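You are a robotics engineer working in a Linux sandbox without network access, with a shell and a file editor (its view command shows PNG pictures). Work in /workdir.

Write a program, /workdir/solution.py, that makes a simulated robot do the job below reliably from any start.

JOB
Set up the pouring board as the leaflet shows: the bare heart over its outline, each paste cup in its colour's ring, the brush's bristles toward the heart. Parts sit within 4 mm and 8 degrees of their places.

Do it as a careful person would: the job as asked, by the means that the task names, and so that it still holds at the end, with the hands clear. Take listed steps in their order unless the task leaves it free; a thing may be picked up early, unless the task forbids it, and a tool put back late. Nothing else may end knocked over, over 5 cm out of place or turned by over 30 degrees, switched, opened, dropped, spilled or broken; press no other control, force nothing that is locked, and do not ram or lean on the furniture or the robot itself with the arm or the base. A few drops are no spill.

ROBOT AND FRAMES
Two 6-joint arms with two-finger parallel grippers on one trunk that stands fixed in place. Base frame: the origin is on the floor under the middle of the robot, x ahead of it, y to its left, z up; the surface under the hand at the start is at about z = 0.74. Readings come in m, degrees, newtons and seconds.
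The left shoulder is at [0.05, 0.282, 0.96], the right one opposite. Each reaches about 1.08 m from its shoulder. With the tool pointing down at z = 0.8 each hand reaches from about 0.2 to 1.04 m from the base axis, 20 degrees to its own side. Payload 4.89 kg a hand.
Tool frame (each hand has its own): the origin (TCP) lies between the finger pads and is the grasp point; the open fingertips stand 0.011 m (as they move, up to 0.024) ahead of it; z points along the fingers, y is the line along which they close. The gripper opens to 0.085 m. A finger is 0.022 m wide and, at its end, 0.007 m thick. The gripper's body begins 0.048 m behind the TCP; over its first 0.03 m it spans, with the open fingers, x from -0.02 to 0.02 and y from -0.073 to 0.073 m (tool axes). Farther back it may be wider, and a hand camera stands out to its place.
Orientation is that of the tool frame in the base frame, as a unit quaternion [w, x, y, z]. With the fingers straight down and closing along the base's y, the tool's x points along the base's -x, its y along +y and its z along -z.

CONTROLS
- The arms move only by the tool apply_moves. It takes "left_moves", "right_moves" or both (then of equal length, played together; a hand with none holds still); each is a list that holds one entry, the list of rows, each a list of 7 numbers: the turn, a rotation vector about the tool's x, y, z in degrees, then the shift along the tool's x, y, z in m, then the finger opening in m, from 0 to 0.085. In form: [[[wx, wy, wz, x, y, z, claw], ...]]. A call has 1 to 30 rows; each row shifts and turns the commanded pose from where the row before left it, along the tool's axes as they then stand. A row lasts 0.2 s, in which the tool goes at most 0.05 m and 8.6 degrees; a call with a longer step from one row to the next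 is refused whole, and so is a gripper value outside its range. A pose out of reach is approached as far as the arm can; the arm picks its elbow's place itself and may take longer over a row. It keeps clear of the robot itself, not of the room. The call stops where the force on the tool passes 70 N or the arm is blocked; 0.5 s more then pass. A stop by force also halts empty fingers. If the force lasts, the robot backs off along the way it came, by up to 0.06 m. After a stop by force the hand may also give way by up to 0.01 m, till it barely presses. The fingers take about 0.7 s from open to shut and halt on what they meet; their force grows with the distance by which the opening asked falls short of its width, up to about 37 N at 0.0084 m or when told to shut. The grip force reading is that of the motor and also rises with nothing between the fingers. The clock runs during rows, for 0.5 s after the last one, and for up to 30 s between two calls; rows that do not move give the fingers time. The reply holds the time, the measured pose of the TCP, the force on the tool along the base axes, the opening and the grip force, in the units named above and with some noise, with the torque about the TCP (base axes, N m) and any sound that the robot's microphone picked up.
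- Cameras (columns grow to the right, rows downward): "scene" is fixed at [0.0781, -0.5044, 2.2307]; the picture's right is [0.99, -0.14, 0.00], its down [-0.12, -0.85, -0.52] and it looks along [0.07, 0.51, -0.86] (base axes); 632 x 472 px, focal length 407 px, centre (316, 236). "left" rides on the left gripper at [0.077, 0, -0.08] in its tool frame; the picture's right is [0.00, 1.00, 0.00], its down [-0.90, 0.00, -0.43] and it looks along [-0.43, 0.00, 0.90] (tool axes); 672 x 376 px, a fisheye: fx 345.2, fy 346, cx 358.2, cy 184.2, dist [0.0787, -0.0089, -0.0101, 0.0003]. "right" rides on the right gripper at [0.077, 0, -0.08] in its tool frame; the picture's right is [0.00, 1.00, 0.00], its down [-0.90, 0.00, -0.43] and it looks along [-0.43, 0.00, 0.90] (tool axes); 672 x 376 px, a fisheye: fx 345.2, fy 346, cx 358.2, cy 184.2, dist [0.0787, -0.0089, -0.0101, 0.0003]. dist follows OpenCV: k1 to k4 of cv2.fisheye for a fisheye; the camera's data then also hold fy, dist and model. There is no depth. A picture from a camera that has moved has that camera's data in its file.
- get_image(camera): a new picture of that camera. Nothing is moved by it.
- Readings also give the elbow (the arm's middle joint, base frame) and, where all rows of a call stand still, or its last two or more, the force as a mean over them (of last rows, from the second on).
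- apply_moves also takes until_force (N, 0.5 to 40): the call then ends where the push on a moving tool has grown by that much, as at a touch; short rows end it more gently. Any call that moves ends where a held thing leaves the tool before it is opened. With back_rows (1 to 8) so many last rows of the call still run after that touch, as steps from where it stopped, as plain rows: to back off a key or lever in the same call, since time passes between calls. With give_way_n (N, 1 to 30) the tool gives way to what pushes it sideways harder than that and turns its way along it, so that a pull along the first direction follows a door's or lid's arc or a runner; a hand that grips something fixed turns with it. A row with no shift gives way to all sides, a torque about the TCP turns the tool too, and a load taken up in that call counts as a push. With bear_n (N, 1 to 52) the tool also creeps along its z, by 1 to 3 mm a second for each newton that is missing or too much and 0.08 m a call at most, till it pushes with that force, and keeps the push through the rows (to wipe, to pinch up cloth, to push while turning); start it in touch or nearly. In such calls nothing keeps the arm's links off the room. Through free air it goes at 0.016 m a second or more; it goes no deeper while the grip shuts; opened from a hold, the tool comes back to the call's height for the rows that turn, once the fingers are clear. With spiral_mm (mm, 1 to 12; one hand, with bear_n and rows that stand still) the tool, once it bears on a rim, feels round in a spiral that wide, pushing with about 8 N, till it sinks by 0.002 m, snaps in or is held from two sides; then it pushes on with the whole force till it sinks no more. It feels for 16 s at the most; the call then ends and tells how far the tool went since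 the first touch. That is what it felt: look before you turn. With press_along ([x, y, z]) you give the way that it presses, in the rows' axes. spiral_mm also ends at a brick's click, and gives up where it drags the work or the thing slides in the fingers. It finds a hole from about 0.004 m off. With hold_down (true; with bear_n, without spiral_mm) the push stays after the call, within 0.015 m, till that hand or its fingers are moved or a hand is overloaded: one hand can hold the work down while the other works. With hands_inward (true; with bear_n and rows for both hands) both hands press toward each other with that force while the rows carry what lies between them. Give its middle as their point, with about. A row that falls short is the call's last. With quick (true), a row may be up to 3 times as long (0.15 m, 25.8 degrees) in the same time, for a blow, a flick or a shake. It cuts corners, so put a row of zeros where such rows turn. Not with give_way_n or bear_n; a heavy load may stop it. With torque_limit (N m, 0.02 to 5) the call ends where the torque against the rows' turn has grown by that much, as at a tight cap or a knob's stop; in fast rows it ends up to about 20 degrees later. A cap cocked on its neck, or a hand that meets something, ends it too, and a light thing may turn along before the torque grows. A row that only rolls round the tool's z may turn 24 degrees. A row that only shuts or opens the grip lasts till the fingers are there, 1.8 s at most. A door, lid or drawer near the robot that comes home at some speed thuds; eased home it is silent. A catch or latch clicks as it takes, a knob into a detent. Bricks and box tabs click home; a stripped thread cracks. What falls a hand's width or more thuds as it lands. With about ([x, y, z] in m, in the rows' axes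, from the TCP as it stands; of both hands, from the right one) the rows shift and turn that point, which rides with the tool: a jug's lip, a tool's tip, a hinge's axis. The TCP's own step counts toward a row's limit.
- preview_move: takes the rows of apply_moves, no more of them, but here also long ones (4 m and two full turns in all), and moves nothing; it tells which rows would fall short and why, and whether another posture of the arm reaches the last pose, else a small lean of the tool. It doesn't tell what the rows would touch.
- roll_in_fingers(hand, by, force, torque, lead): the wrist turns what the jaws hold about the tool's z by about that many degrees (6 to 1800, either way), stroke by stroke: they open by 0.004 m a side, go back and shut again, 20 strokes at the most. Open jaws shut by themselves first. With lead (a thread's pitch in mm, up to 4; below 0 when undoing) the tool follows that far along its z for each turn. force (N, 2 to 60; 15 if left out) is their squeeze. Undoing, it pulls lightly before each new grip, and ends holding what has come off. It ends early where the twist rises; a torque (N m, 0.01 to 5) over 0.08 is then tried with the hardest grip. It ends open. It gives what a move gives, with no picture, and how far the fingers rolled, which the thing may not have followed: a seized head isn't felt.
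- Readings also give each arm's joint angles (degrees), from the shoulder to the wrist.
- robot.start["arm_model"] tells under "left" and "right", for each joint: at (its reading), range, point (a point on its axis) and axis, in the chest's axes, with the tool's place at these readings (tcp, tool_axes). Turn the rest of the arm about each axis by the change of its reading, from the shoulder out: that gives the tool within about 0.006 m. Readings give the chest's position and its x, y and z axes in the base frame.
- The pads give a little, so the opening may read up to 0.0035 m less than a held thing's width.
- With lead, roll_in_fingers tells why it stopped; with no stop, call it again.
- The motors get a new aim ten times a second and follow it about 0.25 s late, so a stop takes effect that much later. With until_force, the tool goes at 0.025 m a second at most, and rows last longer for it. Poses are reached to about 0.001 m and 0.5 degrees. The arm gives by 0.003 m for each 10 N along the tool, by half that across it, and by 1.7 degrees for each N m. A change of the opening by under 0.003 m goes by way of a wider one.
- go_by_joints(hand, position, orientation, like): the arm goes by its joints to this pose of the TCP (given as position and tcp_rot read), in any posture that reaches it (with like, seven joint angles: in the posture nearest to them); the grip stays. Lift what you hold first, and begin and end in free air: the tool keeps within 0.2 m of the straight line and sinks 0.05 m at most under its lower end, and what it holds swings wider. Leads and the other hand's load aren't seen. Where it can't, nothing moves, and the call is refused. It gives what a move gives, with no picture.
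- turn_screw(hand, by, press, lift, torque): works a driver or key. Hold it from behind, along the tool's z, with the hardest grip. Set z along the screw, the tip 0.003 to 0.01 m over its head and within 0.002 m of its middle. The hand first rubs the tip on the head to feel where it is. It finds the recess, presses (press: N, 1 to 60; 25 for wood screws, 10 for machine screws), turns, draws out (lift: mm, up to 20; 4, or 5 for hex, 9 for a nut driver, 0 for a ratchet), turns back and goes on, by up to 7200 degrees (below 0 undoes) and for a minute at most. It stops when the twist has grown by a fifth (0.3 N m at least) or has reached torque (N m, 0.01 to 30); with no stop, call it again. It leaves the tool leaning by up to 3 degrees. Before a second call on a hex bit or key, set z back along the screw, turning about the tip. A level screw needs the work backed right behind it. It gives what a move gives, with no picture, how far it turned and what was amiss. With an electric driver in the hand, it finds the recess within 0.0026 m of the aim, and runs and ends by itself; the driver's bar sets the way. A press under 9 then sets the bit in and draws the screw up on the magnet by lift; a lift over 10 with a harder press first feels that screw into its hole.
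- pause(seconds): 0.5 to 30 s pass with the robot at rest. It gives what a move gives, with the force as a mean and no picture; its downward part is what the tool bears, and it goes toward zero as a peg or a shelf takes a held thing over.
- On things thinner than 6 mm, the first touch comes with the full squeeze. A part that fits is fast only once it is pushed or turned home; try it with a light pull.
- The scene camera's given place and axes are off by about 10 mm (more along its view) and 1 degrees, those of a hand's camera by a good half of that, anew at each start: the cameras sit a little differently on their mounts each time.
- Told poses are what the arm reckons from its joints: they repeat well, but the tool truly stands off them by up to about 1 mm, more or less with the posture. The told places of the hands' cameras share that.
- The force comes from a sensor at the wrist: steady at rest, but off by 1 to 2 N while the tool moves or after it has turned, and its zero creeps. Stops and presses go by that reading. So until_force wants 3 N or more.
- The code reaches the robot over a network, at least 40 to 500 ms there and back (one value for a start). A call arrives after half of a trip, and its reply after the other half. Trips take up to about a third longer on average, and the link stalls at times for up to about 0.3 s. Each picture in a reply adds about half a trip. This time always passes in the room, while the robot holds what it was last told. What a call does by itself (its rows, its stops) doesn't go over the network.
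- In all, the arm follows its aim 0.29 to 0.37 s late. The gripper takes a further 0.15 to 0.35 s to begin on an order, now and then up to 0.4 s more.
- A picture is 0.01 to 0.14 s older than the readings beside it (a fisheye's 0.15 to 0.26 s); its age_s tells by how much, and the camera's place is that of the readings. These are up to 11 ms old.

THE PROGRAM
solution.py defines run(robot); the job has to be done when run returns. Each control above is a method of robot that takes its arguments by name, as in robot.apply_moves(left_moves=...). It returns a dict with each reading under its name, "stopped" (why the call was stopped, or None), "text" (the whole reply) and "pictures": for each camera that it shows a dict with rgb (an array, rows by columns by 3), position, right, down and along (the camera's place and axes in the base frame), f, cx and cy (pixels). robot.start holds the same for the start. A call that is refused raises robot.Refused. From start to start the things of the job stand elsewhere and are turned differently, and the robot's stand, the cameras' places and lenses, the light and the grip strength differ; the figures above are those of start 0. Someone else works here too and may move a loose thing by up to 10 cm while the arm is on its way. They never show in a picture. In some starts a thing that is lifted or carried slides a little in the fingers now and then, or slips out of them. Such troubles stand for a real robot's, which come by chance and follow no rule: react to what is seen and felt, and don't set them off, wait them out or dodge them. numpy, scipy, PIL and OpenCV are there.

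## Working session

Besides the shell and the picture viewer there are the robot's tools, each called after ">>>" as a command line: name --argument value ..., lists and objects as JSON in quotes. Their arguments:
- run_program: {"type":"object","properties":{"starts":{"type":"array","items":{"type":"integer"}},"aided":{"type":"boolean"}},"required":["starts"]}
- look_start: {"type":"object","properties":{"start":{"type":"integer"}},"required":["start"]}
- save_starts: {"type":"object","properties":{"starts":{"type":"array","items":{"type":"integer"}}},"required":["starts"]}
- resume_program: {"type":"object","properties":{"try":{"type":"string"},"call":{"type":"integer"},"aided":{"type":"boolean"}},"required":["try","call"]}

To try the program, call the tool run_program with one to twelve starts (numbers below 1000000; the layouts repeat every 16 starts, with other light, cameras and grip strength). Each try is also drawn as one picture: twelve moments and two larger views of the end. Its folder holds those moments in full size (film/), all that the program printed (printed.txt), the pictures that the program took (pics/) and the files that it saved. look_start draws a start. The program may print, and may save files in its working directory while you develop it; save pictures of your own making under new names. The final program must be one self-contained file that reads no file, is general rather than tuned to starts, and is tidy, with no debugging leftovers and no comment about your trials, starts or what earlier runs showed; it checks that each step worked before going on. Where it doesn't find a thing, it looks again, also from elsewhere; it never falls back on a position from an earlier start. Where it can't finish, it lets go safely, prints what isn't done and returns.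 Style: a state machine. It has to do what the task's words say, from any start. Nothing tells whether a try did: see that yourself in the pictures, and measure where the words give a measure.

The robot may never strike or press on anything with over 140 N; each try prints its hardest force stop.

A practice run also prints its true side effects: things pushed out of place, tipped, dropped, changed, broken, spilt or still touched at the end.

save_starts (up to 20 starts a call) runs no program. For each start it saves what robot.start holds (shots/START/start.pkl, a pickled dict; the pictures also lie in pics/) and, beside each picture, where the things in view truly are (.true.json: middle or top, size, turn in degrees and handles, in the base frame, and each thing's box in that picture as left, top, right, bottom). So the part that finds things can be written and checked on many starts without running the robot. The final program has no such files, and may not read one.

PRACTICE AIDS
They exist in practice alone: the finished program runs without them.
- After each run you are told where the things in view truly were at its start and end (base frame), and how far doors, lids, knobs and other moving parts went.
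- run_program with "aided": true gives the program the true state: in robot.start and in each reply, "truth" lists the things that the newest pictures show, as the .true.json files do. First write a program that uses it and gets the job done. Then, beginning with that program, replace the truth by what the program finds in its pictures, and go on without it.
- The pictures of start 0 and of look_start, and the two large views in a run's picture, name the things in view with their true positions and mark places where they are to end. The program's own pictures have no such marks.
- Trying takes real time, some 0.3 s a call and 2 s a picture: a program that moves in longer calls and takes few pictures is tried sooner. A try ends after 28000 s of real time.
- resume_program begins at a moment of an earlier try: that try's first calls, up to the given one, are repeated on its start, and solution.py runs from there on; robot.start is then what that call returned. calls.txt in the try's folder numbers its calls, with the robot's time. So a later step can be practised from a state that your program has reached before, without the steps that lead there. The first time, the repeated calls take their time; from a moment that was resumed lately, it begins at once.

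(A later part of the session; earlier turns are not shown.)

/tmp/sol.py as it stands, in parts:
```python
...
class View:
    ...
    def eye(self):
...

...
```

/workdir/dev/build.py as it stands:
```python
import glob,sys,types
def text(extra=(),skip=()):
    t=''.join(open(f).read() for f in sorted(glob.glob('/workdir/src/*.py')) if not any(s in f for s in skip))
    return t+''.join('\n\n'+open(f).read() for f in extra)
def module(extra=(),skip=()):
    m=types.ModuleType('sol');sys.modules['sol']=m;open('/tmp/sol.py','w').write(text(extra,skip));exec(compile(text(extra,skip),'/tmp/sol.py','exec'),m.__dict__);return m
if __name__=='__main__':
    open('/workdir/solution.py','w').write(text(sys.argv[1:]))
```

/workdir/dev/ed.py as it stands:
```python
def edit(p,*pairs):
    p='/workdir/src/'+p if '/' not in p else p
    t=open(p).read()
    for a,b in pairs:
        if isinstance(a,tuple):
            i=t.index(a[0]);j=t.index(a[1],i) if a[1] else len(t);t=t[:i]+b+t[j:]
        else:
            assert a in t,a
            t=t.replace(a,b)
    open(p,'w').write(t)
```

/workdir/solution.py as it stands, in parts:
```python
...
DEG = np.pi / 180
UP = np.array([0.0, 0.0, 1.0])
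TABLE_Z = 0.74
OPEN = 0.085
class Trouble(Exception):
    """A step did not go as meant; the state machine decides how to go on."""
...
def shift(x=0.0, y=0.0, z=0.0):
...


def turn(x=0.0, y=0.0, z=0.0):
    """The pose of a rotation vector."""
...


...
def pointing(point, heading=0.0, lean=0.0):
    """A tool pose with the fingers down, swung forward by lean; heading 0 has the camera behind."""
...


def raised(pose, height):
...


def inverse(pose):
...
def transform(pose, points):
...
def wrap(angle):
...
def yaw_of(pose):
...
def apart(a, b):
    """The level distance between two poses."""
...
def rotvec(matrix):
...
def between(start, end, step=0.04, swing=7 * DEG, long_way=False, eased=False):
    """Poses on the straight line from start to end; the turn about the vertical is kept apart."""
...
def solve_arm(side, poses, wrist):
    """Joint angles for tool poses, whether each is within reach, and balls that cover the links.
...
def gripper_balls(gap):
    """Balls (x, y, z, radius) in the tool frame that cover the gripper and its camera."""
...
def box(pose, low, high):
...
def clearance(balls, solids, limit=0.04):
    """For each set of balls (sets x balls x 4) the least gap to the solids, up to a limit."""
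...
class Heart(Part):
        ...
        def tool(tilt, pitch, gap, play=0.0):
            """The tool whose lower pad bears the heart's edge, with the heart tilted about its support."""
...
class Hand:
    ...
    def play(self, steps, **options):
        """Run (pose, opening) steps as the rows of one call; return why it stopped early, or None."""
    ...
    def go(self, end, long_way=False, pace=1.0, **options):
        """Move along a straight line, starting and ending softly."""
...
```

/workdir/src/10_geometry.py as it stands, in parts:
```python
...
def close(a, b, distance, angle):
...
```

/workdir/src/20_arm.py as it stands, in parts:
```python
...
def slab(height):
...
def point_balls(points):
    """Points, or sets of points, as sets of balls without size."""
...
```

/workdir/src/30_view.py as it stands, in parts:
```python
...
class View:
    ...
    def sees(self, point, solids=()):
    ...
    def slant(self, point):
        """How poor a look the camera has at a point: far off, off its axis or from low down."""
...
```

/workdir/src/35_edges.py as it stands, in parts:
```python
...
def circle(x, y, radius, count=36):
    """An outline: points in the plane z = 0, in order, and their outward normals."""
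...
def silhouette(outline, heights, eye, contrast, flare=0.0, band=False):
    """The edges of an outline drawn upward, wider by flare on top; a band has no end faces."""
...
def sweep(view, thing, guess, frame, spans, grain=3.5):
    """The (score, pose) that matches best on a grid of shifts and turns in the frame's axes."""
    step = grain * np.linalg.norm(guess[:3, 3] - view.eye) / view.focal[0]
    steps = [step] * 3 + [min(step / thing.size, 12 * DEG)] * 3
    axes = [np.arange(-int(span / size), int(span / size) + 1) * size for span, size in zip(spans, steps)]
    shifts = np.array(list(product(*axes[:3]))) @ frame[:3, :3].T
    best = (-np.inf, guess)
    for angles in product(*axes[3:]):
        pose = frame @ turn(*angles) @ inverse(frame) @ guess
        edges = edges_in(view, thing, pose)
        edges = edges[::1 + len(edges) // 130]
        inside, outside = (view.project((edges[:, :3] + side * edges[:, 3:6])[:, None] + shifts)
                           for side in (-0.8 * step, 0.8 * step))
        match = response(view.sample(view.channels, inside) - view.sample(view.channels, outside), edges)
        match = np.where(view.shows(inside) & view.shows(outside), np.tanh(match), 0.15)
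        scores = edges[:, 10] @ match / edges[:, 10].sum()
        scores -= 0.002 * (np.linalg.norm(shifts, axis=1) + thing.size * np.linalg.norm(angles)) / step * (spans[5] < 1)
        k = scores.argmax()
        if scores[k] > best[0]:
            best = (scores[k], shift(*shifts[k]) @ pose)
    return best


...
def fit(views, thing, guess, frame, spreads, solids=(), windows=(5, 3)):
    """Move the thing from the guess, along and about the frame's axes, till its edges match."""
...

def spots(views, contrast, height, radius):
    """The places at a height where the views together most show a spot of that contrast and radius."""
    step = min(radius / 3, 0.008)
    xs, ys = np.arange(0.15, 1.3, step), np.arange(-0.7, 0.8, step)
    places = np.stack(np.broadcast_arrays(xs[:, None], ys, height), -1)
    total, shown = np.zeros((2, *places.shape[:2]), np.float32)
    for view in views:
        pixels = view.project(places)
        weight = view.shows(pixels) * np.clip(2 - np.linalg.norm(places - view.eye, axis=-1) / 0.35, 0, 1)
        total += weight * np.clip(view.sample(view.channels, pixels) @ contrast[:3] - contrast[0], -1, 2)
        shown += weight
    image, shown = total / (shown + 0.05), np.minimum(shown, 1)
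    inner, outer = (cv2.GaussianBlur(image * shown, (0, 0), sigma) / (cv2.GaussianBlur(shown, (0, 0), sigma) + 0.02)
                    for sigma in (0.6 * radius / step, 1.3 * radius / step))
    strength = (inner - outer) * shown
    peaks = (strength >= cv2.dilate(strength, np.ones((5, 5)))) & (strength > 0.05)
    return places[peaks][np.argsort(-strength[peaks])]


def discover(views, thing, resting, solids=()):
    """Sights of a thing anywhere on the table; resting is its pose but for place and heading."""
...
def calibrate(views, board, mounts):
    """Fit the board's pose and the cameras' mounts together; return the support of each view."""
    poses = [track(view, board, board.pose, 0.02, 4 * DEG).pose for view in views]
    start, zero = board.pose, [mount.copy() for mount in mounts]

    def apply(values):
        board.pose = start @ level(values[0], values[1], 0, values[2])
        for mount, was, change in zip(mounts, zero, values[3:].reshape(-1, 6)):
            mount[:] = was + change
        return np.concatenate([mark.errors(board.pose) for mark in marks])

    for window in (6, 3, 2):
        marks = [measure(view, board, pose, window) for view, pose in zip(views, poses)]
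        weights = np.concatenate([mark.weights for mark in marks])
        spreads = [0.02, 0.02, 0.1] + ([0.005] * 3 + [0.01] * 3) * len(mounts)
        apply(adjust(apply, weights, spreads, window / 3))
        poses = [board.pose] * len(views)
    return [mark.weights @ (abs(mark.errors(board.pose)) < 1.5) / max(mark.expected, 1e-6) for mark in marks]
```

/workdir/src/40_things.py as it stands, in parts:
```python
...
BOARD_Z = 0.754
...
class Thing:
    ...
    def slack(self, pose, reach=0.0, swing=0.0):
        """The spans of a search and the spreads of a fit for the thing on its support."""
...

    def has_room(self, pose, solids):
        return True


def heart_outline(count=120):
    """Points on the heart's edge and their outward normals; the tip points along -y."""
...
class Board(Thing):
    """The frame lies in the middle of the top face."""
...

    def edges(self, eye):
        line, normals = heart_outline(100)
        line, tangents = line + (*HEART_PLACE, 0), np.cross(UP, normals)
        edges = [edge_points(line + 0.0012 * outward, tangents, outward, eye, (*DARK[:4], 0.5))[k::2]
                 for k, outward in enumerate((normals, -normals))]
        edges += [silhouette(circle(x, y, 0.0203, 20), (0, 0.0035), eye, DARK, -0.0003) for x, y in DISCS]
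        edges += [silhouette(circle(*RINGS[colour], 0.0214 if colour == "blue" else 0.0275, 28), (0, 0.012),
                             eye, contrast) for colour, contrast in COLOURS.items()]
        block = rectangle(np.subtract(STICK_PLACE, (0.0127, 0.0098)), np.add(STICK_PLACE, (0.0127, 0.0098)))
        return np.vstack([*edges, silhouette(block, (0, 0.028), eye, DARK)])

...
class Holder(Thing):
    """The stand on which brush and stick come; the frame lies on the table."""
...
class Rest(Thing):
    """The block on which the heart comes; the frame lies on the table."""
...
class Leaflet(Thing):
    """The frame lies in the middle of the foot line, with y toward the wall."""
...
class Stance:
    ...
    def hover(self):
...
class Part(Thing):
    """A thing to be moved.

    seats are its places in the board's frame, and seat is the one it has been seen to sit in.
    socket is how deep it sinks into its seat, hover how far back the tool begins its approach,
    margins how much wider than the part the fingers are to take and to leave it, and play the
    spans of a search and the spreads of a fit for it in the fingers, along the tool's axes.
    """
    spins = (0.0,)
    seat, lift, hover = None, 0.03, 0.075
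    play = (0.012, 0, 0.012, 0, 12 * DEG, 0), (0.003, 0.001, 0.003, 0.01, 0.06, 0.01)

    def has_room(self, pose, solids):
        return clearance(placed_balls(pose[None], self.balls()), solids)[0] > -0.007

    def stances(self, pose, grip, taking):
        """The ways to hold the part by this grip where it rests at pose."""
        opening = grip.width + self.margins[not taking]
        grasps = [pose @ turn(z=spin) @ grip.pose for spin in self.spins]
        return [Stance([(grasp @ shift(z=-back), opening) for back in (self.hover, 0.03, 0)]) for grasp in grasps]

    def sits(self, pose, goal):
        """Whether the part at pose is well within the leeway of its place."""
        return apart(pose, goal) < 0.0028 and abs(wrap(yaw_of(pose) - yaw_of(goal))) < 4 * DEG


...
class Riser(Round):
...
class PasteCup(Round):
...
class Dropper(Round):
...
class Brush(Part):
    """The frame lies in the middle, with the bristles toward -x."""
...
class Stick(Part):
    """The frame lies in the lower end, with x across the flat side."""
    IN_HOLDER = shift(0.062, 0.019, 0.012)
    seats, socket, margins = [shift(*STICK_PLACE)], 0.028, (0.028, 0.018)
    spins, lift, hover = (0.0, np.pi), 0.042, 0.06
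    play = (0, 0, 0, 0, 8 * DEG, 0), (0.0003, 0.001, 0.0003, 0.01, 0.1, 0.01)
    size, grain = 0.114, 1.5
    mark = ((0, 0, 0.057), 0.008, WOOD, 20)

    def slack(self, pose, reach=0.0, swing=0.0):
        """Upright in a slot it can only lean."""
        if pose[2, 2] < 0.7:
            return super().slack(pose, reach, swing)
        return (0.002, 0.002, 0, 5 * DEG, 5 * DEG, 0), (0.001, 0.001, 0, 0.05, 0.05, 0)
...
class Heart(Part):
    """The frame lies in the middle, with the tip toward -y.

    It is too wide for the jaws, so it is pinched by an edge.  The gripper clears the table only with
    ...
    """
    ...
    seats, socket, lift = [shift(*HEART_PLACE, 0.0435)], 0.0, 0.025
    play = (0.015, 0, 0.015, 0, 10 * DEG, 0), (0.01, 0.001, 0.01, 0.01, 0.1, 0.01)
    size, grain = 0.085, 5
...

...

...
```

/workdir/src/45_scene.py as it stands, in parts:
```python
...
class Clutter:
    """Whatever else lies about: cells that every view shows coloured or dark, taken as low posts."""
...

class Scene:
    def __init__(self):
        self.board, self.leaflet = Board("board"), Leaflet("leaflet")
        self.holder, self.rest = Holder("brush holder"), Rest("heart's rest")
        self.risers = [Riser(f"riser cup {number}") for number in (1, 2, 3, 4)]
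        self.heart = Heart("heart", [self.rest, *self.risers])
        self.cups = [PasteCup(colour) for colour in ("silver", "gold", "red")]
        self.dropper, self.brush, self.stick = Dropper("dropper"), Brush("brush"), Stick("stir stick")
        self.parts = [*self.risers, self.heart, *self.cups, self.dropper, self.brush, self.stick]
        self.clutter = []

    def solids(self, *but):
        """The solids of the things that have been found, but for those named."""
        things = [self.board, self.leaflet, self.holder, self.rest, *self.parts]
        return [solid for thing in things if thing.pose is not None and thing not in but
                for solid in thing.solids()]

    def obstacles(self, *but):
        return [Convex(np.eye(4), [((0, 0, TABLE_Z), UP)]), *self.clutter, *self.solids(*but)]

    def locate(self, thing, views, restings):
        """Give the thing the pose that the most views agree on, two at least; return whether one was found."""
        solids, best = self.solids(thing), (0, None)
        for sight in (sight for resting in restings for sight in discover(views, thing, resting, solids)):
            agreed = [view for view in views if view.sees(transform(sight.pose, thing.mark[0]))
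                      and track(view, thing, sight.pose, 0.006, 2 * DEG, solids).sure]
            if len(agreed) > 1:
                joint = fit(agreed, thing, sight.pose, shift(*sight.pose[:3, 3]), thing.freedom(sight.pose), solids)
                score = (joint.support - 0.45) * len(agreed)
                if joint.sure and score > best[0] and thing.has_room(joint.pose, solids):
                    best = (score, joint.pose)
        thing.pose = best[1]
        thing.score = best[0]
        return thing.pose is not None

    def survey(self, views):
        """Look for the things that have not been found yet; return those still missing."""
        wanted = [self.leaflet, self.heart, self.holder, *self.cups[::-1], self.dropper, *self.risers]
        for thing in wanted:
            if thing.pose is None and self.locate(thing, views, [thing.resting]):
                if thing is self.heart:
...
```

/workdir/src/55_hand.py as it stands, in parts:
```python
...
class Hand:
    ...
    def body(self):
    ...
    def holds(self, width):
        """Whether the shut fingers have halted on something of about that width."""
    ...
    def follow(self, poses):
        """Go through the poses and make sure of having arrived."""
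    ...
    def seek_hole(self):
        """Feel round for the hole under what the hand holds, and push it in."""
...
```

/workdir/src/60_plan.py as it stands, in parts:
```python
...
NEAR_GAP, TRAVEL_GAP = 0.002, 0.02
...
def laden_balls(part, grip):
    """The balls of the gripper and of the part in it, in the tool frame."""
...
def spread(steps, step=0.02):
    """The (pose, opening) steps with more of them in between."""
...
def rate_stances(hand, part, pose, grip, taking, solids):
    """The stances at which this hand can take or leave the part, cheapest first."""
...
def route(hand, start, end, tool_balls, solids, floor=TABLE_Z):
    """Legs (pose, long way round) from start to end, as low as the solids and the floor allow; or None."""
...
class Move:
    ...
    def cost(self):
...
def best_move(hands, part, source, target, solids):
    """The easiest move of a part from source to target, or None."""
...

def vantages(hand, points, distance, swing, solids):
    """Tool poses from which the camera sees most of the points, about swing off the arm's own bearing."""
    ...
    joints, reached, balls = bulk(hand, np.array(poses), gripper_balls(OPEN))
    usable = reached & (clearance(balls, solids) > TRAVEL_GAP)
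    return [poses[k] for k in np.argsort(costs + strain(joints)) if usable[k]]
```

```bash
cd /workdir && cat > src/70_job.py <<'E'


# ---------------------------------------------------------------------------------------------
# The job
# ---------------------------------------------------------------------------------------------

SURVEY_SPOTS = {"right": [(0.42, -0.22), (0.78, -0.22)],
                "left": [(0.42, 0.15), (0.76, 0.15), (0.76, 0.48), (0.42, 0.48)]}
SEARCH_SPOTS = list(product((0.7, 0.48, 0.92), (-0.15, 0.15, 0.42)))
TALLEST = TABLE_Z + 0.115
SQUEEZE = 0.009
MOST_TRIES, MOST_AIMS, MOST_TROUBLES = 7, 6, 25


class State(Enum):
    SURVEY = auto()
    CALIBRATE = auto()
    SEARCH = auto()
    PLAN = auto()
    APPROACH = auto()
    GRASP = auto()
    CARRY = auto()
    AIM = auto()
    SET_DOWN = auto()
    CHECK = auto()
    INSPECT = auto()
    RECOVER = auto()
    FINISH = auto()
    END = auto()


class Job:
    """The state machine.  Each state is the method of its name, which returns the next state."""

    def __init__(self, robot):
        self.robot = robot
        self.hands = [Hand(robot, "right"), Hand(robot, "left")]
        self.scene = Scene()
        self.views = []
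        self.move, self.holding, self.last_seen = None, False, None
        self.tries, self.aims, self.troubles = Counter(), 0, 0

    def run(self):
        state = State.SURVEY
        while state is not State.END:
            try:
                state = getattr(self, state.name.lower())()
            except (Trouble, self.robot.Refused) as trouble:
                print(f"{state.name}: {trouble}")
                self.troubles += 1
                if state is State.FINISH:
                    state = State.END
                else:
                    hopeless = self.troubles > MOST_TROUBLES or not self.scene.mapped
                    state = State.FINISH if hopeless else State.RECOVER
        undone = [part.name for part in self.scene.parts if part.seat is None]
        print("Not done: " + ", ".join(undone) if undone else "The pouring board is set up.")

    # States ----------------------------------------------------------------------------------

    def survey(self):
        """Look over the table from above and find the board and the leaflet."""
        scene = self.scene
        for lean in (-8 * DEG, 10 * DEG):
            for hand in self.hands:
                for x, y in SURVEY_SPOTS[hand.side]:
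                    hand.go(pointing((x, y, 1.08), 0, lean))
                    self.views.append(hand.look())
                hand.go(hand.home)
            for thing, view in product((scene.board, scene.leaflet), self.views[::-1]):
                if thing.pose is None:
                    scene.locate(thing, [view], 0.5)
            if scene.board.pose is not None and scene.leaflet.pose is not None:
                return State.CALIBRATE
        raise Trouble("the board and the leaflet are not both to be seen")

    def calibrate(self):
        """Learn how each camera sits from views all round the board."""
        scene = self.scene
        views = [self.look_at(hand, scene.board.outline(), 0.29, swing * DEG)
                 for hand in self.hands for swing in (-100, -50, 0, 50, 100)]
        self.views += [view for view in views if view]
        calibrate(self.views, scene.board, [hand.mount for hand in self.hands])
        scene.locate(scene.leaflet, self.views)
        return State.SEARCH

    def search(self):
        """Find what is missing, from ever more places; the last place it was seen comes first."""
        places = [] if self.last_seen is None else [(*self.last_seen[:2], swing) for swing in (0, 60, -60)]
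        places += [(x, y, swing) for swing in (0, 70) for x, y in SEARCH_SPOTS]
        for x, y, swing in places:
            if self.scene.complete(self.views):
                return State.PLAN
            around = circle(x, y, 0.08, 8)[0] + (TABLE_Z + 0.05) * UP
            hands = sorted(self.hands, key=lambda hand: abs(hand.shoulder[1] - y))
            view = self.look_at(hands[0], around, 0.28, swing * DEG) or self.look_at(hands[1], around, 0.28)
            self.views += [view] if view else []
        print("Not found: " + ", ".join(thing.name for thing in self.scene.missing()))
        return State.FINISH

    def plan(self):
        """Choose the next move in the leaflet's order, by way of a stop where there is no direct one."""
        scene = self.scene
        choices = scene.next_choices()
        if not choices:
            return State.INSPECT
        for (part, seat), direct in [(choice, direct) for direct in (True, False) for choice in choices]:
            goal, solids = scene.board.pose @ seat, scene.obstacles(part)
            for target in [goal] if direct else scene.stops(part):
                move = self.tries[part] < MOST_TRIES and best_move(self.hands, part, part.pose, target, solids)
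                if move and (direct or best_move(self.hands, part, target, goal, solids)):
                    move.seat = seat if direct else None
                    self.move = move
                    self.tries[part] += 1
                    return State.APPROACH
        print(f"No way is left to move the {choices[0][0].name}.")
        return State.FINISH

    def approach(self):
        """Come to the part in stages, looking at each whether it is still where it was."""
        hand, part, take = self.move.hand, self.move.part, self.move.take
        self.park(self.other(hand))
        hand.grip(take.approach[0][1])
        self.travel(hand, take.hover)
        solids, change = self.scene.solids(part), np.eye(4)
        for stage, (pose, _) in enumerate(take.approach):
            if stage and hand.feel(change @ pose):
                raise Trouble(f"the fingers met something on the way to the {part.name}")
            sight = track(hand.look(), part, part.pose, solids=solids)
            if stage == 0 and sight.sure:
                change = part.carried(sight.pose) @ inverse(part.pose)
                part.pose = change @ part.pose
                hand.go(change @ pose, 0.4)
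            elif not part.stays(sight, part.pose) and (stage == 0 or sight.seen > 0.3):
                raise Trouble(f"the {part.name} is not where it was")
        take.tilting = [(change @ pose, gap) for pose, gap in take.tilting]
        return State.GRASP

    def grasp(self):
        hand, part, grip, take = self.move.hand, self.move.part, self.move.grip, self.move.take
        hand.grip(max(grip.width - SQUEEZE, 0))
        if not hand.holds(take.tilting[0][1] if take.tilting else grip.width):
            raise Trouble(f"the fingers did not shut on the {part.name}")
        self.holding, self.aims, part.seat = True, 0, None
        if take.tilting:
            hand.follow([pose for pose, _ in spread(take.tilting, 0.006)[1:]])
        hand.go(raised(hand.pose, part.lift), 0.4)
        return State.CARRY

    def carry(self):
        hand, part = self.move.hand, self.move.part
        self.check_hold()
        self.travel(hand, raised(self.move.leave.grasp, part.lift), 0.8)
        self.check_hold()
        part.pose = hand.pose @ inverse(self.move.grip.pose)
        return State.AIM

    def aim(self):
        """See how the part lies in the fingers and where its seat is, and aim anew from that."""
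        move, scene = self.move, self.scene
        hand, part, other = move.hand, move.part, self.other(move.hand)
        self.aims += 1
        if part is scene.heart:
            view = self.look_at(other, part.outline(), 0.3, alone=False)
            self.park(other)
        else:
            view = hand.look()
        if view:
            sight = track_held(view, part, part.pose, hand.pose, [hand.body()] if part is scene.heart else [])
            if sight.sure:
                part.pose = sight.pose
                move.grip.pose = inverse(part.pose) @ hand.pose
            if move.seat is not None:
                move.target = scene.board_in(view, [hand.body()] if part is scene.heart else []) @ move.seat
        if self.aims > MOST_AIMS or not self.choose_leave(move.target):
            raise Trouble(f"the {part.name} cannot be set down as it is held")
        settled = close(hand.pose, raised(move.leave.grasp, part.lift), 0.012, 5 * DEG)
        return State.SET_DOWN if settled else State.CARRY

    def set_down(self):
        """Lower the part till it is felt to sit, and only then let go."""
        hand, part, leave = self.move.hand, self.move.part, self.move.leave
        over, under = raised(leave.grasp, part.lift), raised(leave.grasp, 0 if leave.tilting else -0.004)

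        def perched():
            return hand.pose[2, 3] - leave.grasp[2, 3] > max(0.005, part.socket - 0.007)

        hand.go(over, 0.4)
        hand.go(raised(leave.grasp, part.socket + 0.008), 0.3)
        hand.feel(under, 0.002)
        self.check_hold()
        if perched() and part.socket > 0.005:
            hand.seek_hole()
            hand.feel(raised(hand.pose, under[2, 3] - hand.pose[2, 3]), 0.002)
            self.check_hold()
        if perched():
            hand.go(raised(hand.pose, over[2, 3] - hand.pose[2, 3]), 0.3)
            return State.CARRY
        if leave.tilting:
            hand.follow([pose for pose, _ in spread(leave.tilting[::-1], 0.004)[1:]])
        hand.grip(leave.approach[-1][1])
        self.holding, part.pose = False, self.move.target
        for pose, _ in leave.approach[-2::-1]:
            hand.go(pose, 0.4)
        return State.CHECK

    def check(self):
        """See where the part has come to rest, with a second look where the first leaves doubt."""
        move, scene = self.move, self.scene
        part, found = move.part, False
        looks = [] if part is scene.heart else [move.hand.look]
        looks += [lambda swing=swing: self.look_at(move.hand, part.outline(), 0.24, swing) for swing in (0, 1)]
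        for view in filter(None, (look() for look in looks)):
            found |= scene.judge(part, view, move.seat)
            if found and (move.seat is None or part.seat is not None):
                break
        if not found:
            raise Trouble(f"the {part.name} is not where it was left")
        self.move = None
        return State.PLAN

    def inspect(self):
        """Look over the finished board once more; what has left its place is moved again."""
        scene = self.scene
        views = [self.look_at(hand, scene.board.outline(), 0.32) for hand in self.hands]
        for part in scene.parts[len(scene.risers):]:
            seat, found = part.seat, False
            for view in sorted(filter(None, views), key=lambda view: view.slant(part.pose[:3, 3])):
                if not found or part.seat is None:
                    found |= scene.judge(part, view, seat)
            if not found:
                print(f"INSPECT: the {part.name} is not to be seen in its place")
                self.tries[part] += 1
                self.lose(part)
                return State.SEARCH if self.tries[part] <= MOST_TRIES else State.FINISH
        return State.PLAN if scene.next_choices() else State.FINISH

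    def recover(self):
        """After trouble, put a part that is still held down elsewhere, or else back off and look for it."""
        move = self.move
        if move is None:
            return State.SEARCH
        if self.holding and move.hand.holds(move.grip.width):
            move.seat, self.aims = None, 0
            return State.CARRY if any(map(self.choose_leave, self.scene.stops(move.part))) else State.FINISH
        if self.holding:
            move.part.pose = move.hand.pose @ inverse(move.grip.pose)
        self.move = None
        self.lose(move.part)
        self.let_go(move)
        return State.SEARCH

    def finish(self):
        """Put down whatever is still held and bring both hands clear."""
        if self.holding:
            self.move.hand.feel(raised(self.move.hand.pose, -0.25), 0.01)
            self.let_go(self.move)
        for hand in self.hands:
            self.park(hand)
        return State.END

    # Steps that the states share --------------------------------------------------------------

    def other(self, hand):
        return self.hands[hand is self.hands[0]]

    def obstacles(self, hand):
        load = [self.move.part] if self.holding and hand is self.move.hand else []
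        return [*self.scene.obstacles(*load), self.other(hand).body()]

    def way_to(self, hand, end):
        laden = self.holding and hand is self.move.hand
        balls = laden_balls(self.move.part, self.move.grip) if laden else gripper_balls(hand.opening)
        return route(hand, hand.pose, end, balls, self.obstacles(hand), TALLEST if self.scene.missing() else TABLE_Z)

    def travel(self, hand, end, pace=1.0):
        legs = self.way_to(hand, end)
        if legs is None:
            raise Trouble(f"the {hand.side} arm has no clear way")
        for pose, long_way in legs:
            if long_way or not close(hand.pose, pose, 0.002, DEG):
                hand.go(pose, pace, long_way)

    def park(self, hand):
        if not close(hand.pose, hand.home, 0.02, 5 * DEG):
            self.travel(hand, hand.home)

    def look_at(self, hand, points, distance, swing=0.0, alone=True):
        """A view of the points from that hand, or None where it can get to no good place for it."""
        if alone:
            self.park(self.other(hand))
        unknown = [slab(TALLEST)] if self.scene.missing() else []
        for pose in vantages(hand, points, distance, swing, self.obstacles(hand), unknown)[:8]:
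            if self.way_to(hand, pose):
                self.travel(hand, pose)
                hand.grip(OPEN)
                return hand.look()
        return None

    def check_hold(self):
        if not self.move.hand.holds(self.move.grip.width):
            raise Trouble(f"the {self.move.part.name} has slipped out of the fingers")

    def choose_leave(self, target):
        """Choose how to leave the held part at the target; return whether there is a way."""
        move, hand = self.move, self.move.hand
        leaves = rate_stances(hand, move.part, target, move.grip, False, self.obstacles(hand))
        for leave in sorted(leaves, key=lambda leave: leave.cost + 8 * abs(leave.joints - hand.joints).sum())[:4]:
            if self.way_to(hand, raised(leave.grasp, move.part.lift)):
                move.leave, move.target = leave, target
                return True
        return False

    def let_go(self, move):
        """Open the fingers and draw them back along their own axis, as far as the arm can."""
        hand = move.hand
        hand.grip(max(hand.opening, move.leave.approach[-1][1]))
        self.holding = False
        back = between(hand.pose, hand.pose @ shift(z=-0.05), 0.008)
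        hand.play(back[np.cumprod(solve_arm(hand.side, back)[1]) > 0])

    def lose(self, part):
        self.last_seen, self.views = part.pose[:3, 3], []
        self.scene.forget(part)


def run(robot):
    Job(robot).run()
E
python - <<'E'
import sys;sys.path.insert(0,'dev')
from ed import edit
edit('45_scene.py',(("class Scene:",None),'''class Scene:
    """The things of the job; parts are listed in the leaflet's order."""

    def __init__(self):
        self.board, self.leaflet = Board("board"), Leaflet("leaflet")
        self.holder, self.rest = Holder("brush holder"), Rest("heart's rest")
        self.risers = [Riser(f"riser cup {number}") for number in (1, 2, 3, 4)]
        self.heart = Heart("heart", [self.rest, *self.risers])
        self.cups = [PasteCup(colour) for colour in ("silver", "gold", "red")]
        self.dropper, self.tools = Dropper("dropper"), [Brush("brush"), Stick("stir stick")]
        self.parts = [*self.risers, self.heart, *self.cups, self.dropper, *self.tools]
        self.clutter = None

    @property
    def mapped(self):
        return self.clutter is not None

    def solids(self, *but):
        """The solids of the things whose places are known, but for those named."""
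        things = [self.board, self.leaflet, self.holder, self.rest, *self.parts]
        return [solid for thing in things if thing.pose is not None and thing not in but
                for solid in thing.solids()]

    def obstacles(self, *but):
        return [slab(TABLE_Z), *filter(None, [self.clutter]), *self.solids(*but)]

    def missing(self):
        """The things to look for, the plainest to see first."""
        things = [self.heart, self.holder, *self.cups[::-1], self.dropper, *self.risers, *self.tools]
        return [thing for thing in things if thing.pose is None]

    def forget(self, part):
        """Take a part as lost; if it was in the holder, that may have been moved with all on it."""
        on_holder = [tool for tool in self.tools if tool.pose is not None and self.holder.pose is not None
                     and apart(tool.pose, self.holder.pose @ tool.IN_HOLDER) < 0.005]
        for thing in [self.holder, *on_holder] if part in on_holder else [part]:
            thing.pose = None
        part.seat = None

    def berths(self, thing):
        """The places made for a part, where it is looked for first."""
        berths = [self.board.pose @ seat for seat in thing.seats] if thing in self.parts and self.mapped else []
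        if thing in self.tools and self.holder.pose is not None:
            berths.append(self.holder.pose @ thing.IN_HOLDER)
        return berths

    def locate(self, thing, views, least_seen=0.3):
        """Give the thing the pose that the views agree on best; of several views, two must see it."""
        solids, best = self.solids(thing), 0
        sights = [track(view, thing, berth, solids=solids) for berth, view in product(self.berths(thing), views)]
        for resting in thing.restings() if self.mapped else [thing.resting]:
            sights += discover(views, thing, resting, solids)
        for guess in [sight.pose for sight in sights if sight.sure]:
            agreed = [view for view in views if view.sees(transform(guess, thing.mark[0]))
                      and track(view, thing, guess, 0.006, 2 * DEG, solids).sure]
            if len(agreed) >= min(2, len(views)):
                joint = fit(agreed, thing, guess, shift(*guess[:3, 3]), thing.slack(guess)[1], solids)
                score = (joint.support - 0.45) * len(agreed)
                if joint.sure and joint.seen > least_seen and score > best and thing.has_room(joint.pose, solids):
                    best, thing.pose = score, joint.pose

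    def complete(self, views):
        """Look for the missing things in the views; return whether all are known now."""
        for thing in self.missing() if len(views) > 1 else []:
            if thing in self.tools and not self.mapped:
                thing.pose = next(iter(self.berths(thing)), None)
            else:
                self.locate(thing, views)
            if thing is self.heart and thing.pose is not None and abs(thing.pose - thing.resting)[2, 3] < 0.002:
                if self.rest.pose is None or apart(self.rest.pose, thing.pose) > 0.03:
                    self.rest.pose = thing.pose @ Rest.UNDER_HEART
        if not self.mapped and not self.missing():
            self.clutter = Clutter(views, self.solids())
        return not self.missing()

    def board_in(self, view, hiding=()):
        """The board's pose as this view has it, so that the arm's and the camera's errors drop out."""
        board, solids = self.board, [*self.solids(self.board), *hiding]
        sight = fit([view], board, board.pose, board.pose, (0.002, 0.002, 0, 0, 0, 0.003), solids)
        return sight.pose if sight.support > 0.55 and sight.seen > 0.08 else board.pose

    def judge(self, part, view, seat):
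        """Look for a part where it was left, and note whether it sits in that seat; return whether it was seen."""
        sight = track(view, part, part.pose, 0.008, 4 * DEG, self.solids(part))
        if not sight.sure and not part.stays(sight, part.pose):
            return False
        part.pose = sight.pose
        part.seat = seat if seat is not None and part.sits(part.pose, self.board_in(view) @ seat) else None
        return True

    def next_choices(self):
        """The (part, seat) pairs open in the first step of the leaflet that is not done, nearest first."""
        waiting = [part for part in self.parts if part.seat is None]
        parts = [part for part in waiting if part.seats is waiting[0].seats]
        pairs = [(part, seat) for part in parts for seat in part.seats
                 if not any(seat is other.seat for other in self.parts)]
        return sorted(pairs, key=lambda pair: apart(pair[0].pose, self.board.pose @ pair[1]))

    def stops(self, part):
        """Poses at which the part can be put down on its way."""
        if part is self.heart:
            poses = [self.rest.pose @ inverse(Rest.UNDER_HEART) @ turn(z=yaw * DEG) for yaw in (0, 25, -25, 50, -50)]
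            return [pose for pose in poses if part.has_room(pose, self.solids(part))]
        if part in self.tools:
            return [self.holder.pose @ part.IN_HOLDER]
        places = np.pad(self.clutter.bare, ((0, 0), (0, 1))) + TABLE_Z * UP
        places = places[clearance(point_balls(places), self.solids(part), 0.1) > 0.08]
        poses = []
        while len(places) and len(poses) < 8:
            poses.append(shift(*places[np.linalg.norm(places[:, :2] - (0.6, -0.05), axis=1).argmin()]))
            places = places[np.linalg.norm(places - poses[-1][:3, 3], axis=1) > 0.07]
        return poses
'''))
edit('35_edges.py',("""        scores -= 0.002 * (np.linalg.norm(shifts, axis=1) + thing.size * np.linalg.norm(angles)) / step * (spans[5] < 1)
""","""        scores -= 0.02 * (np.linalg.norm(shifts, axis=1) / max(*spans[:3], step)
                          + np.linalg.norm(angles) / max(*spans[3:], DEG))
"""),
("def spots(",'''def track_held(view, part, guess, tool, solids):
    """Find a part between the fingers, where it may have slid; they shade what is right between them."""
    spans, spreads = part.play
    shade = [*solids, box(tool, (-0.013, -0.006, -0.02), (0.013, 0.006, 0.03))]
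    return fit([view], part, sweep(view, part, guess, tool, spans)[1], tool, spreads, shade)


def spots('''),
("""    poses = [track(view, board, board.pose, 0.02, 4 * DEG).pose for view in views]
""","""    sights = [track(view, board, board.pose, 0.02, 4 * DEG) for view in views]
    pairs = [(view, sight.pose) for view, sight in zip(views, sights) if sight.support > 0.4 and sight.seen > 0.4]
    if not pairs:
        raise Trouble("the board is not to be seen from close by")
    views, poses = zip(*pairs)
"""),
("together; return the support of each view.","together."),
(("    return [mark.weights @ (abs",None),""))
edit('40_things.py',("""    def has_room(self, pose, solids):
        return True
""","""    def restings(self):
        \"\"\"The poses, but for place and heading, in which it may have come to rest.\"\"\"
        return [self.resting]

    def has_room(self, pose, solids):
        return True

    def outline(self):
        \"\"\"Some points on it, to aim a camera at.\"\"\"
        points = self.edges(np.array([0.3, 0, 1]))[:, :3]
        return transform(self.pose, points[::1 + len(points) // 24])
"""),
("""    def sits(self, pose, goal):
        \"\"\"Whether""","""    def carried(self, pose):
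        return pose

    def stays(self, sight, pose):
        \"\"\"Whether a sight, if only a weak one, bears out that the part is at pose.\"\"\"
        return sight.support > 0.38 and sight.seen > 0.15 and close(sight.pose, pose, 0.004, 5 * DEG)

    def restings(self):
        return [self.resting, raised(self.resting, BOARD_Z - TABLE_Z)]

    def sits(self, pose, goal):
        \"\"\"Whether"""),
("(0.003, 0.001, 0.003, 0.01, 0.06, 0.01)","(0.003, 0.001, 0.003, 0, 0.06, 0)"),
("(0.0003, 0.001, 0.0003, 0.01, 0.1, 0.01)","(0.0003, 0.001, 0.0003, 0, 0.1, 0)"),
("(0.01, 0.001, 0.01, 0.01, 0.1, 0.01)","(0.01, 0.001, 0.01, 0, 0.1, 0)"),
("""    def edges(self, eye):
        return silhouette(heart_outline()""","""    def restings(self):
        return [self.resting, shift(z=BOARD_Z + self.seats[0][2, 3])]

    def edges(self, eye):
        return silhouette(heart_outline()"""))
edit('40_things.py',("""    def carried(self, pose):
        return pose

""",""))
edit('70_job.py',("""                change = part.carried(sight.pose) @ inverse(part.pose)
                part.pose = change @ part.pose
""","""                change, part.pose = sight.pose @ inverse(part.pose), sight.pose
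"""))
edit('60_plan.py',("def vantages(hand, points, distance, swing, solids):","def vantages(hand, points, distance, swing, solids, unknown):"),("(clearance(balls, solids) > TRAVEL_GAP)","(clearance(balls, [*solids, *unknown]) > TRAVEL_GAP)"))
E
cat > dev/spy.py <<'E'
import pickle as _pk,time as _t,traceback as _tb
np.set_printoptions(precision=3,suppress=True,linewidth=200)
class _Spy:
    def __init__(s,r): s.r=r;s.Refused=r.Refused;s.start=r.start;s.calls=0;s.t=0;s.truth=None
    def apply_moves(s,**k):
        x=s.r.apply_moves(**k);s.calls+=1;s.t=x['time_s'];s.last=x
        if x['stopped'] and 'until_force' not in k or 'spiral_mm' in k: _log('   STOP',x['stopped'],x['text'][-250:].replace('\n',' | ') if 'spiral_mm' in k else '')
        if 'sound' in x['text'].lower() or 'thud' in x['text']: _log('   SOUND',[l for l in x['text'].split('\n') if 'sound' in l.lower() or 'thud' in l])
        return x
    def get_image(s,**k):
        x=s.r.get_image(**k);s.calls+=1;s.truth=x.get('truth');s.pic=x['pictures'][k['camera']];return x
_L=None
def _log(*a): print(*a,file=_L,flush=True)
def _mid(p):
    z={Riser:0.02,PasteCup:0.0285,Dropper:0.049,Stick:0.057}.get(type(p),0);return transform(p.pose,(0,0,z))
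def _err(p,truth):
    key={'riser':'riser','heart':'plywood','brush':'dabbing','stir':'stir','dropper':'dropper'}.get(p.name.split()[0],p.name)
    c=[t for t in truth or [] if key in t['name'] and 'size' in t]
    if not c or p.pose is None: return ''
    t=min(c,key=lambda t:np.linalg.norm(t['centre']-_mid(p)))
    return f"err {((_mid(p)-t['centre'])*1000).round(1)} tilt {np.degrees(np.arccos(min(1,p.pose[2,2]))):.1f}/{t['tilt']}"+(f" yaw {wrap(yaw_of(p.pose)-t['yaw']*DEG)/DEG:.1f}" if not isinstance(p,Round) else '')
def run(robot):
    global _L,track,track_held
    _L=open('log.txt','w');spy=_Spy(robot);job=Job(spy);shots=[];state=['']
    look=Hand.look
    def spylook(h):
        v=look(h);p=dict(spy.pic);p['rgb']=cv2.imencode('.png',p['rgb'])[1];m=job.move
        shots.append(dict(tag=state[0]+' '+(m.part.name if m else ''),side=h.side,pose=h.pose,gap=h.gap,pic=p,truth=spy.truth,call=spy.calls,mount=h.mount.copy(),tool=m and m.hand.pose,things={t.name:t.pose for t in [job.scene.board,job.scene.leaflet,job.scene.holder,job.scene.rest]+job.scene.parts}));return v
    Hand.look=spylook
    seen=[]
    def wrapt(f):
        def g(v,th,guess,*a,**k):
            x=f(v,th,guess,*a,**k)
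            if state[0] in('approach','aim','check','inspect'):
                d=inverse(guess)@x.pose;seen.append(f"{x.support:.2f}/{x.seen:.2f}/{np.linalg.norm(d[:3,3])*1000:.1f}mm/{np.linalg.norm(rotvec(d))/DEG:.1f}")
            return x
        return g
    track=wrapt(track);track_held=wrapt(track_held)
    bi=job.scene.board_in
    def board_in(*a):
        P=bi(*a);seen.append('B'+str(((P-job.scene.board.pose)[:2,3]*1000).round(1)));return P
    job.scene.board_in=board_in
    def wraps(n):
        f=getattr(job,n)
        def g():
            state[0]=n;m=job.move;seen.clear();t0=_t.process_time()
            try: r=f()
            except Exception as e: _log(f'!! {n} c{spy.calls} v{len(shots)}',repr(e),*seen,_err(m.part,spy.truth) if m else '');raise
            m=job.move or m;x=''
            if n=='plan' and job.move: x=f"{m.part.name} {m.hand.side} lean {np.degrees(np.arccos(-m.take.hover[2,2])):.0f},{np.degrees(np.arccos(-m.leave.hover[2,2])):.0f} cost {m.cost():.1f} {'STOP' if m.seat is None else ''} from {m.part.pose[:3,3]}"
            if n in('approach','aim','check'): x=_err(m.part,spy.truth)
            if n=='check': x+=f" seat {m.part.seat is not None} off {apart(shift(*_mid(m.part)),m.target)*1000:.1f}"
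            if n=='grasp': x=f'gap {m.hand.gap}'
            if n=='calibrate': x=f"{len(job.views)} views {[h.mount*1000 for h in job.hands]}"
            if n=='search': x=f"{len(job.views)} views"
            if n!='carry': _log(f"{'' if n in('plan','search','inspect','recover') else '  '}{n} c{spy.calls} v{len(shots)} t{spy.t:.0f} cpu{_t.process_time()-t0:.0f}",x,*seen)
            return r
        setattr(job,n,g)
    for s in State:
        if s is not State.END: wraps(s.name.lower())
    feel=Hand.feel
    def spyfeel(h,end,*a):
        r=feel(h,end,*a)
        if state[0]=='set_down': seen.append(f"feel {r} {((h.pose-job.move.leave.grasp)[:3,3]*1000).round(1)}")
        return r
    Hand.feel=spyfeel
    try: job.run()
    except Exception: _log(_tb.format_exc());raise
    finally: _pk.dump(shots,open('shots.pkl','wb'))
E
python dev/build.py dev/spy.py && python -c "import solution" && wc -l solution.py
```

```text
1748 solution.py
```

>>> run_program --starts '[22]' --aided true

```text
start 22: the program ran to its end; ended at 821 s after 336 calls; force stops 0; side effects: none; picture: runs/011_start22/film.png
truly, at the start (base frame, m): pouring board middle [0.73, 0.109, 0.761], turned -91.0 degrees; small riser cup middle [0.53, 0.097, 0.76], turned -122.0 degrees; small riser cup middle [0.738, -0.213, 0.76], turned 13.0 degrees; small riser cup middle [0.823, -0.155, 0.76], turned -127.0 degrees; small riser cup middle [0.697, -0.123, 0.76], turned -141.0 degrees; bare plywood heart middle [0.752, 0.404, 0.775], turned -88.0 degrees; red paste cup middle [0.459, -0.071, 0.768], turned 131.0 degrees; gold paste cup middle [0.764, -0.302, 0.768], turned -125.0 degrees; silver paste cup middle [0.575, -0.156, 0.768], turned 83.0 degrees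; alcohol dropper middle [0.919, -0.148, 0.789], turned -140.0 degrees; dabbing brush middle [0.531, 0.426, 0.768], turned -101.0 degrees; upright stir stick middle [0.547, 0.337, 0.809], turned -101.0 degrees; brush holder middle [0.54, 0.404, 0.76], turned -101.0 degrees; purple heart paperweight middle [0.623, -0.455, 0.748], turned -80.0 degrees; pendant box middle [0.745, -0.455, 0.748], turned -97.0 degrees; board rest middle [0.757, 0.405, 0.756], turned -96.0 degrees
truly, at the end (base frame, m): pouring board middle [0.73, 0.109, 0.761], turned -91.0 degrees; small riser cup middle [0.7, 0.153, 0.774], turned -113.0 degrees; small riser cup middle [0.702, 0.216, 0.774], turned 71.0 degrees; small riser cup middle [0.767, 0.141, 0.774], turned -128.0 degrees; bare plywood heart middle [0.717, 0.185, 0.797], turned -91.0 degrees; red paste cup middle [0.804, 0.046, 0.782], turned 145.0 degrees; gold paste cup middle [0.803, -0.024, 0.782], turned -111.0 degrees; silver paste cup middle [0.733, 0.048, 0.782], turned 112.0 degrees; alcohol dropper middle [0.732, -0.022, 0.803], turned -126.0 degrees; dabbing brush middle [0.632, 0.04, 0.77], turned -91.0 degrees; upright stir stick middle [0.673, -0.023, 0.811], turned -90.0 degrees; brush holder middle [0.54, 0.404, 0.76], turned -101.0 degrees; pink mailer left front ear middle [0.566, -0.623, 0.741], turned to -0.0 degrees (shut 90.0, open 0.0); purple heart paperweight middle [0.623, -0.455, 0.748], turned -80.0 degrees; pink mailer left inner wall middle [0.645, -0.549, 0.741], turned to -0.0 degrees (shut 90.0, open 0.0); pink mailer left wall top middle [0.645, -0.58, 0.741], turned to -0.0 degrees (shut 90.0, open 0.0)
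truly, parts that move: pink mailer left front ear turns from 90 (shut) to 0 (open) degrees: -0 at the start, -0 to -0 on the way, -0 at the end; pink mailer left inner wall turns from 90 (shut) to 0 (open) degrees: -0 at the start, -0 to -0 on the way, -0 at the end; pink mailer left wall top turns from 90 (shut) to 0 (open) degrees: -0 at the start, -0 to -0 on the way, -0 at the end
solution.py:1729: RuntimeWarning: invalid value encountered in arccos
  if n=='plan' and job.move: x=f"{m.part.name} {m.hand.side} lean {np.degrees(np.arccos(-m.take.hover[2,2])):.0f},{np.degrees(np.arccos(-m.leave.hover[2,2])):.0f} cost {m.cost():.1f} {'STOP' if m.seat is None else ''} from {m.part.pose[:3,3]}"
APPROACH: the riser cup 3 is not where it was
The pouring board is set up.
```

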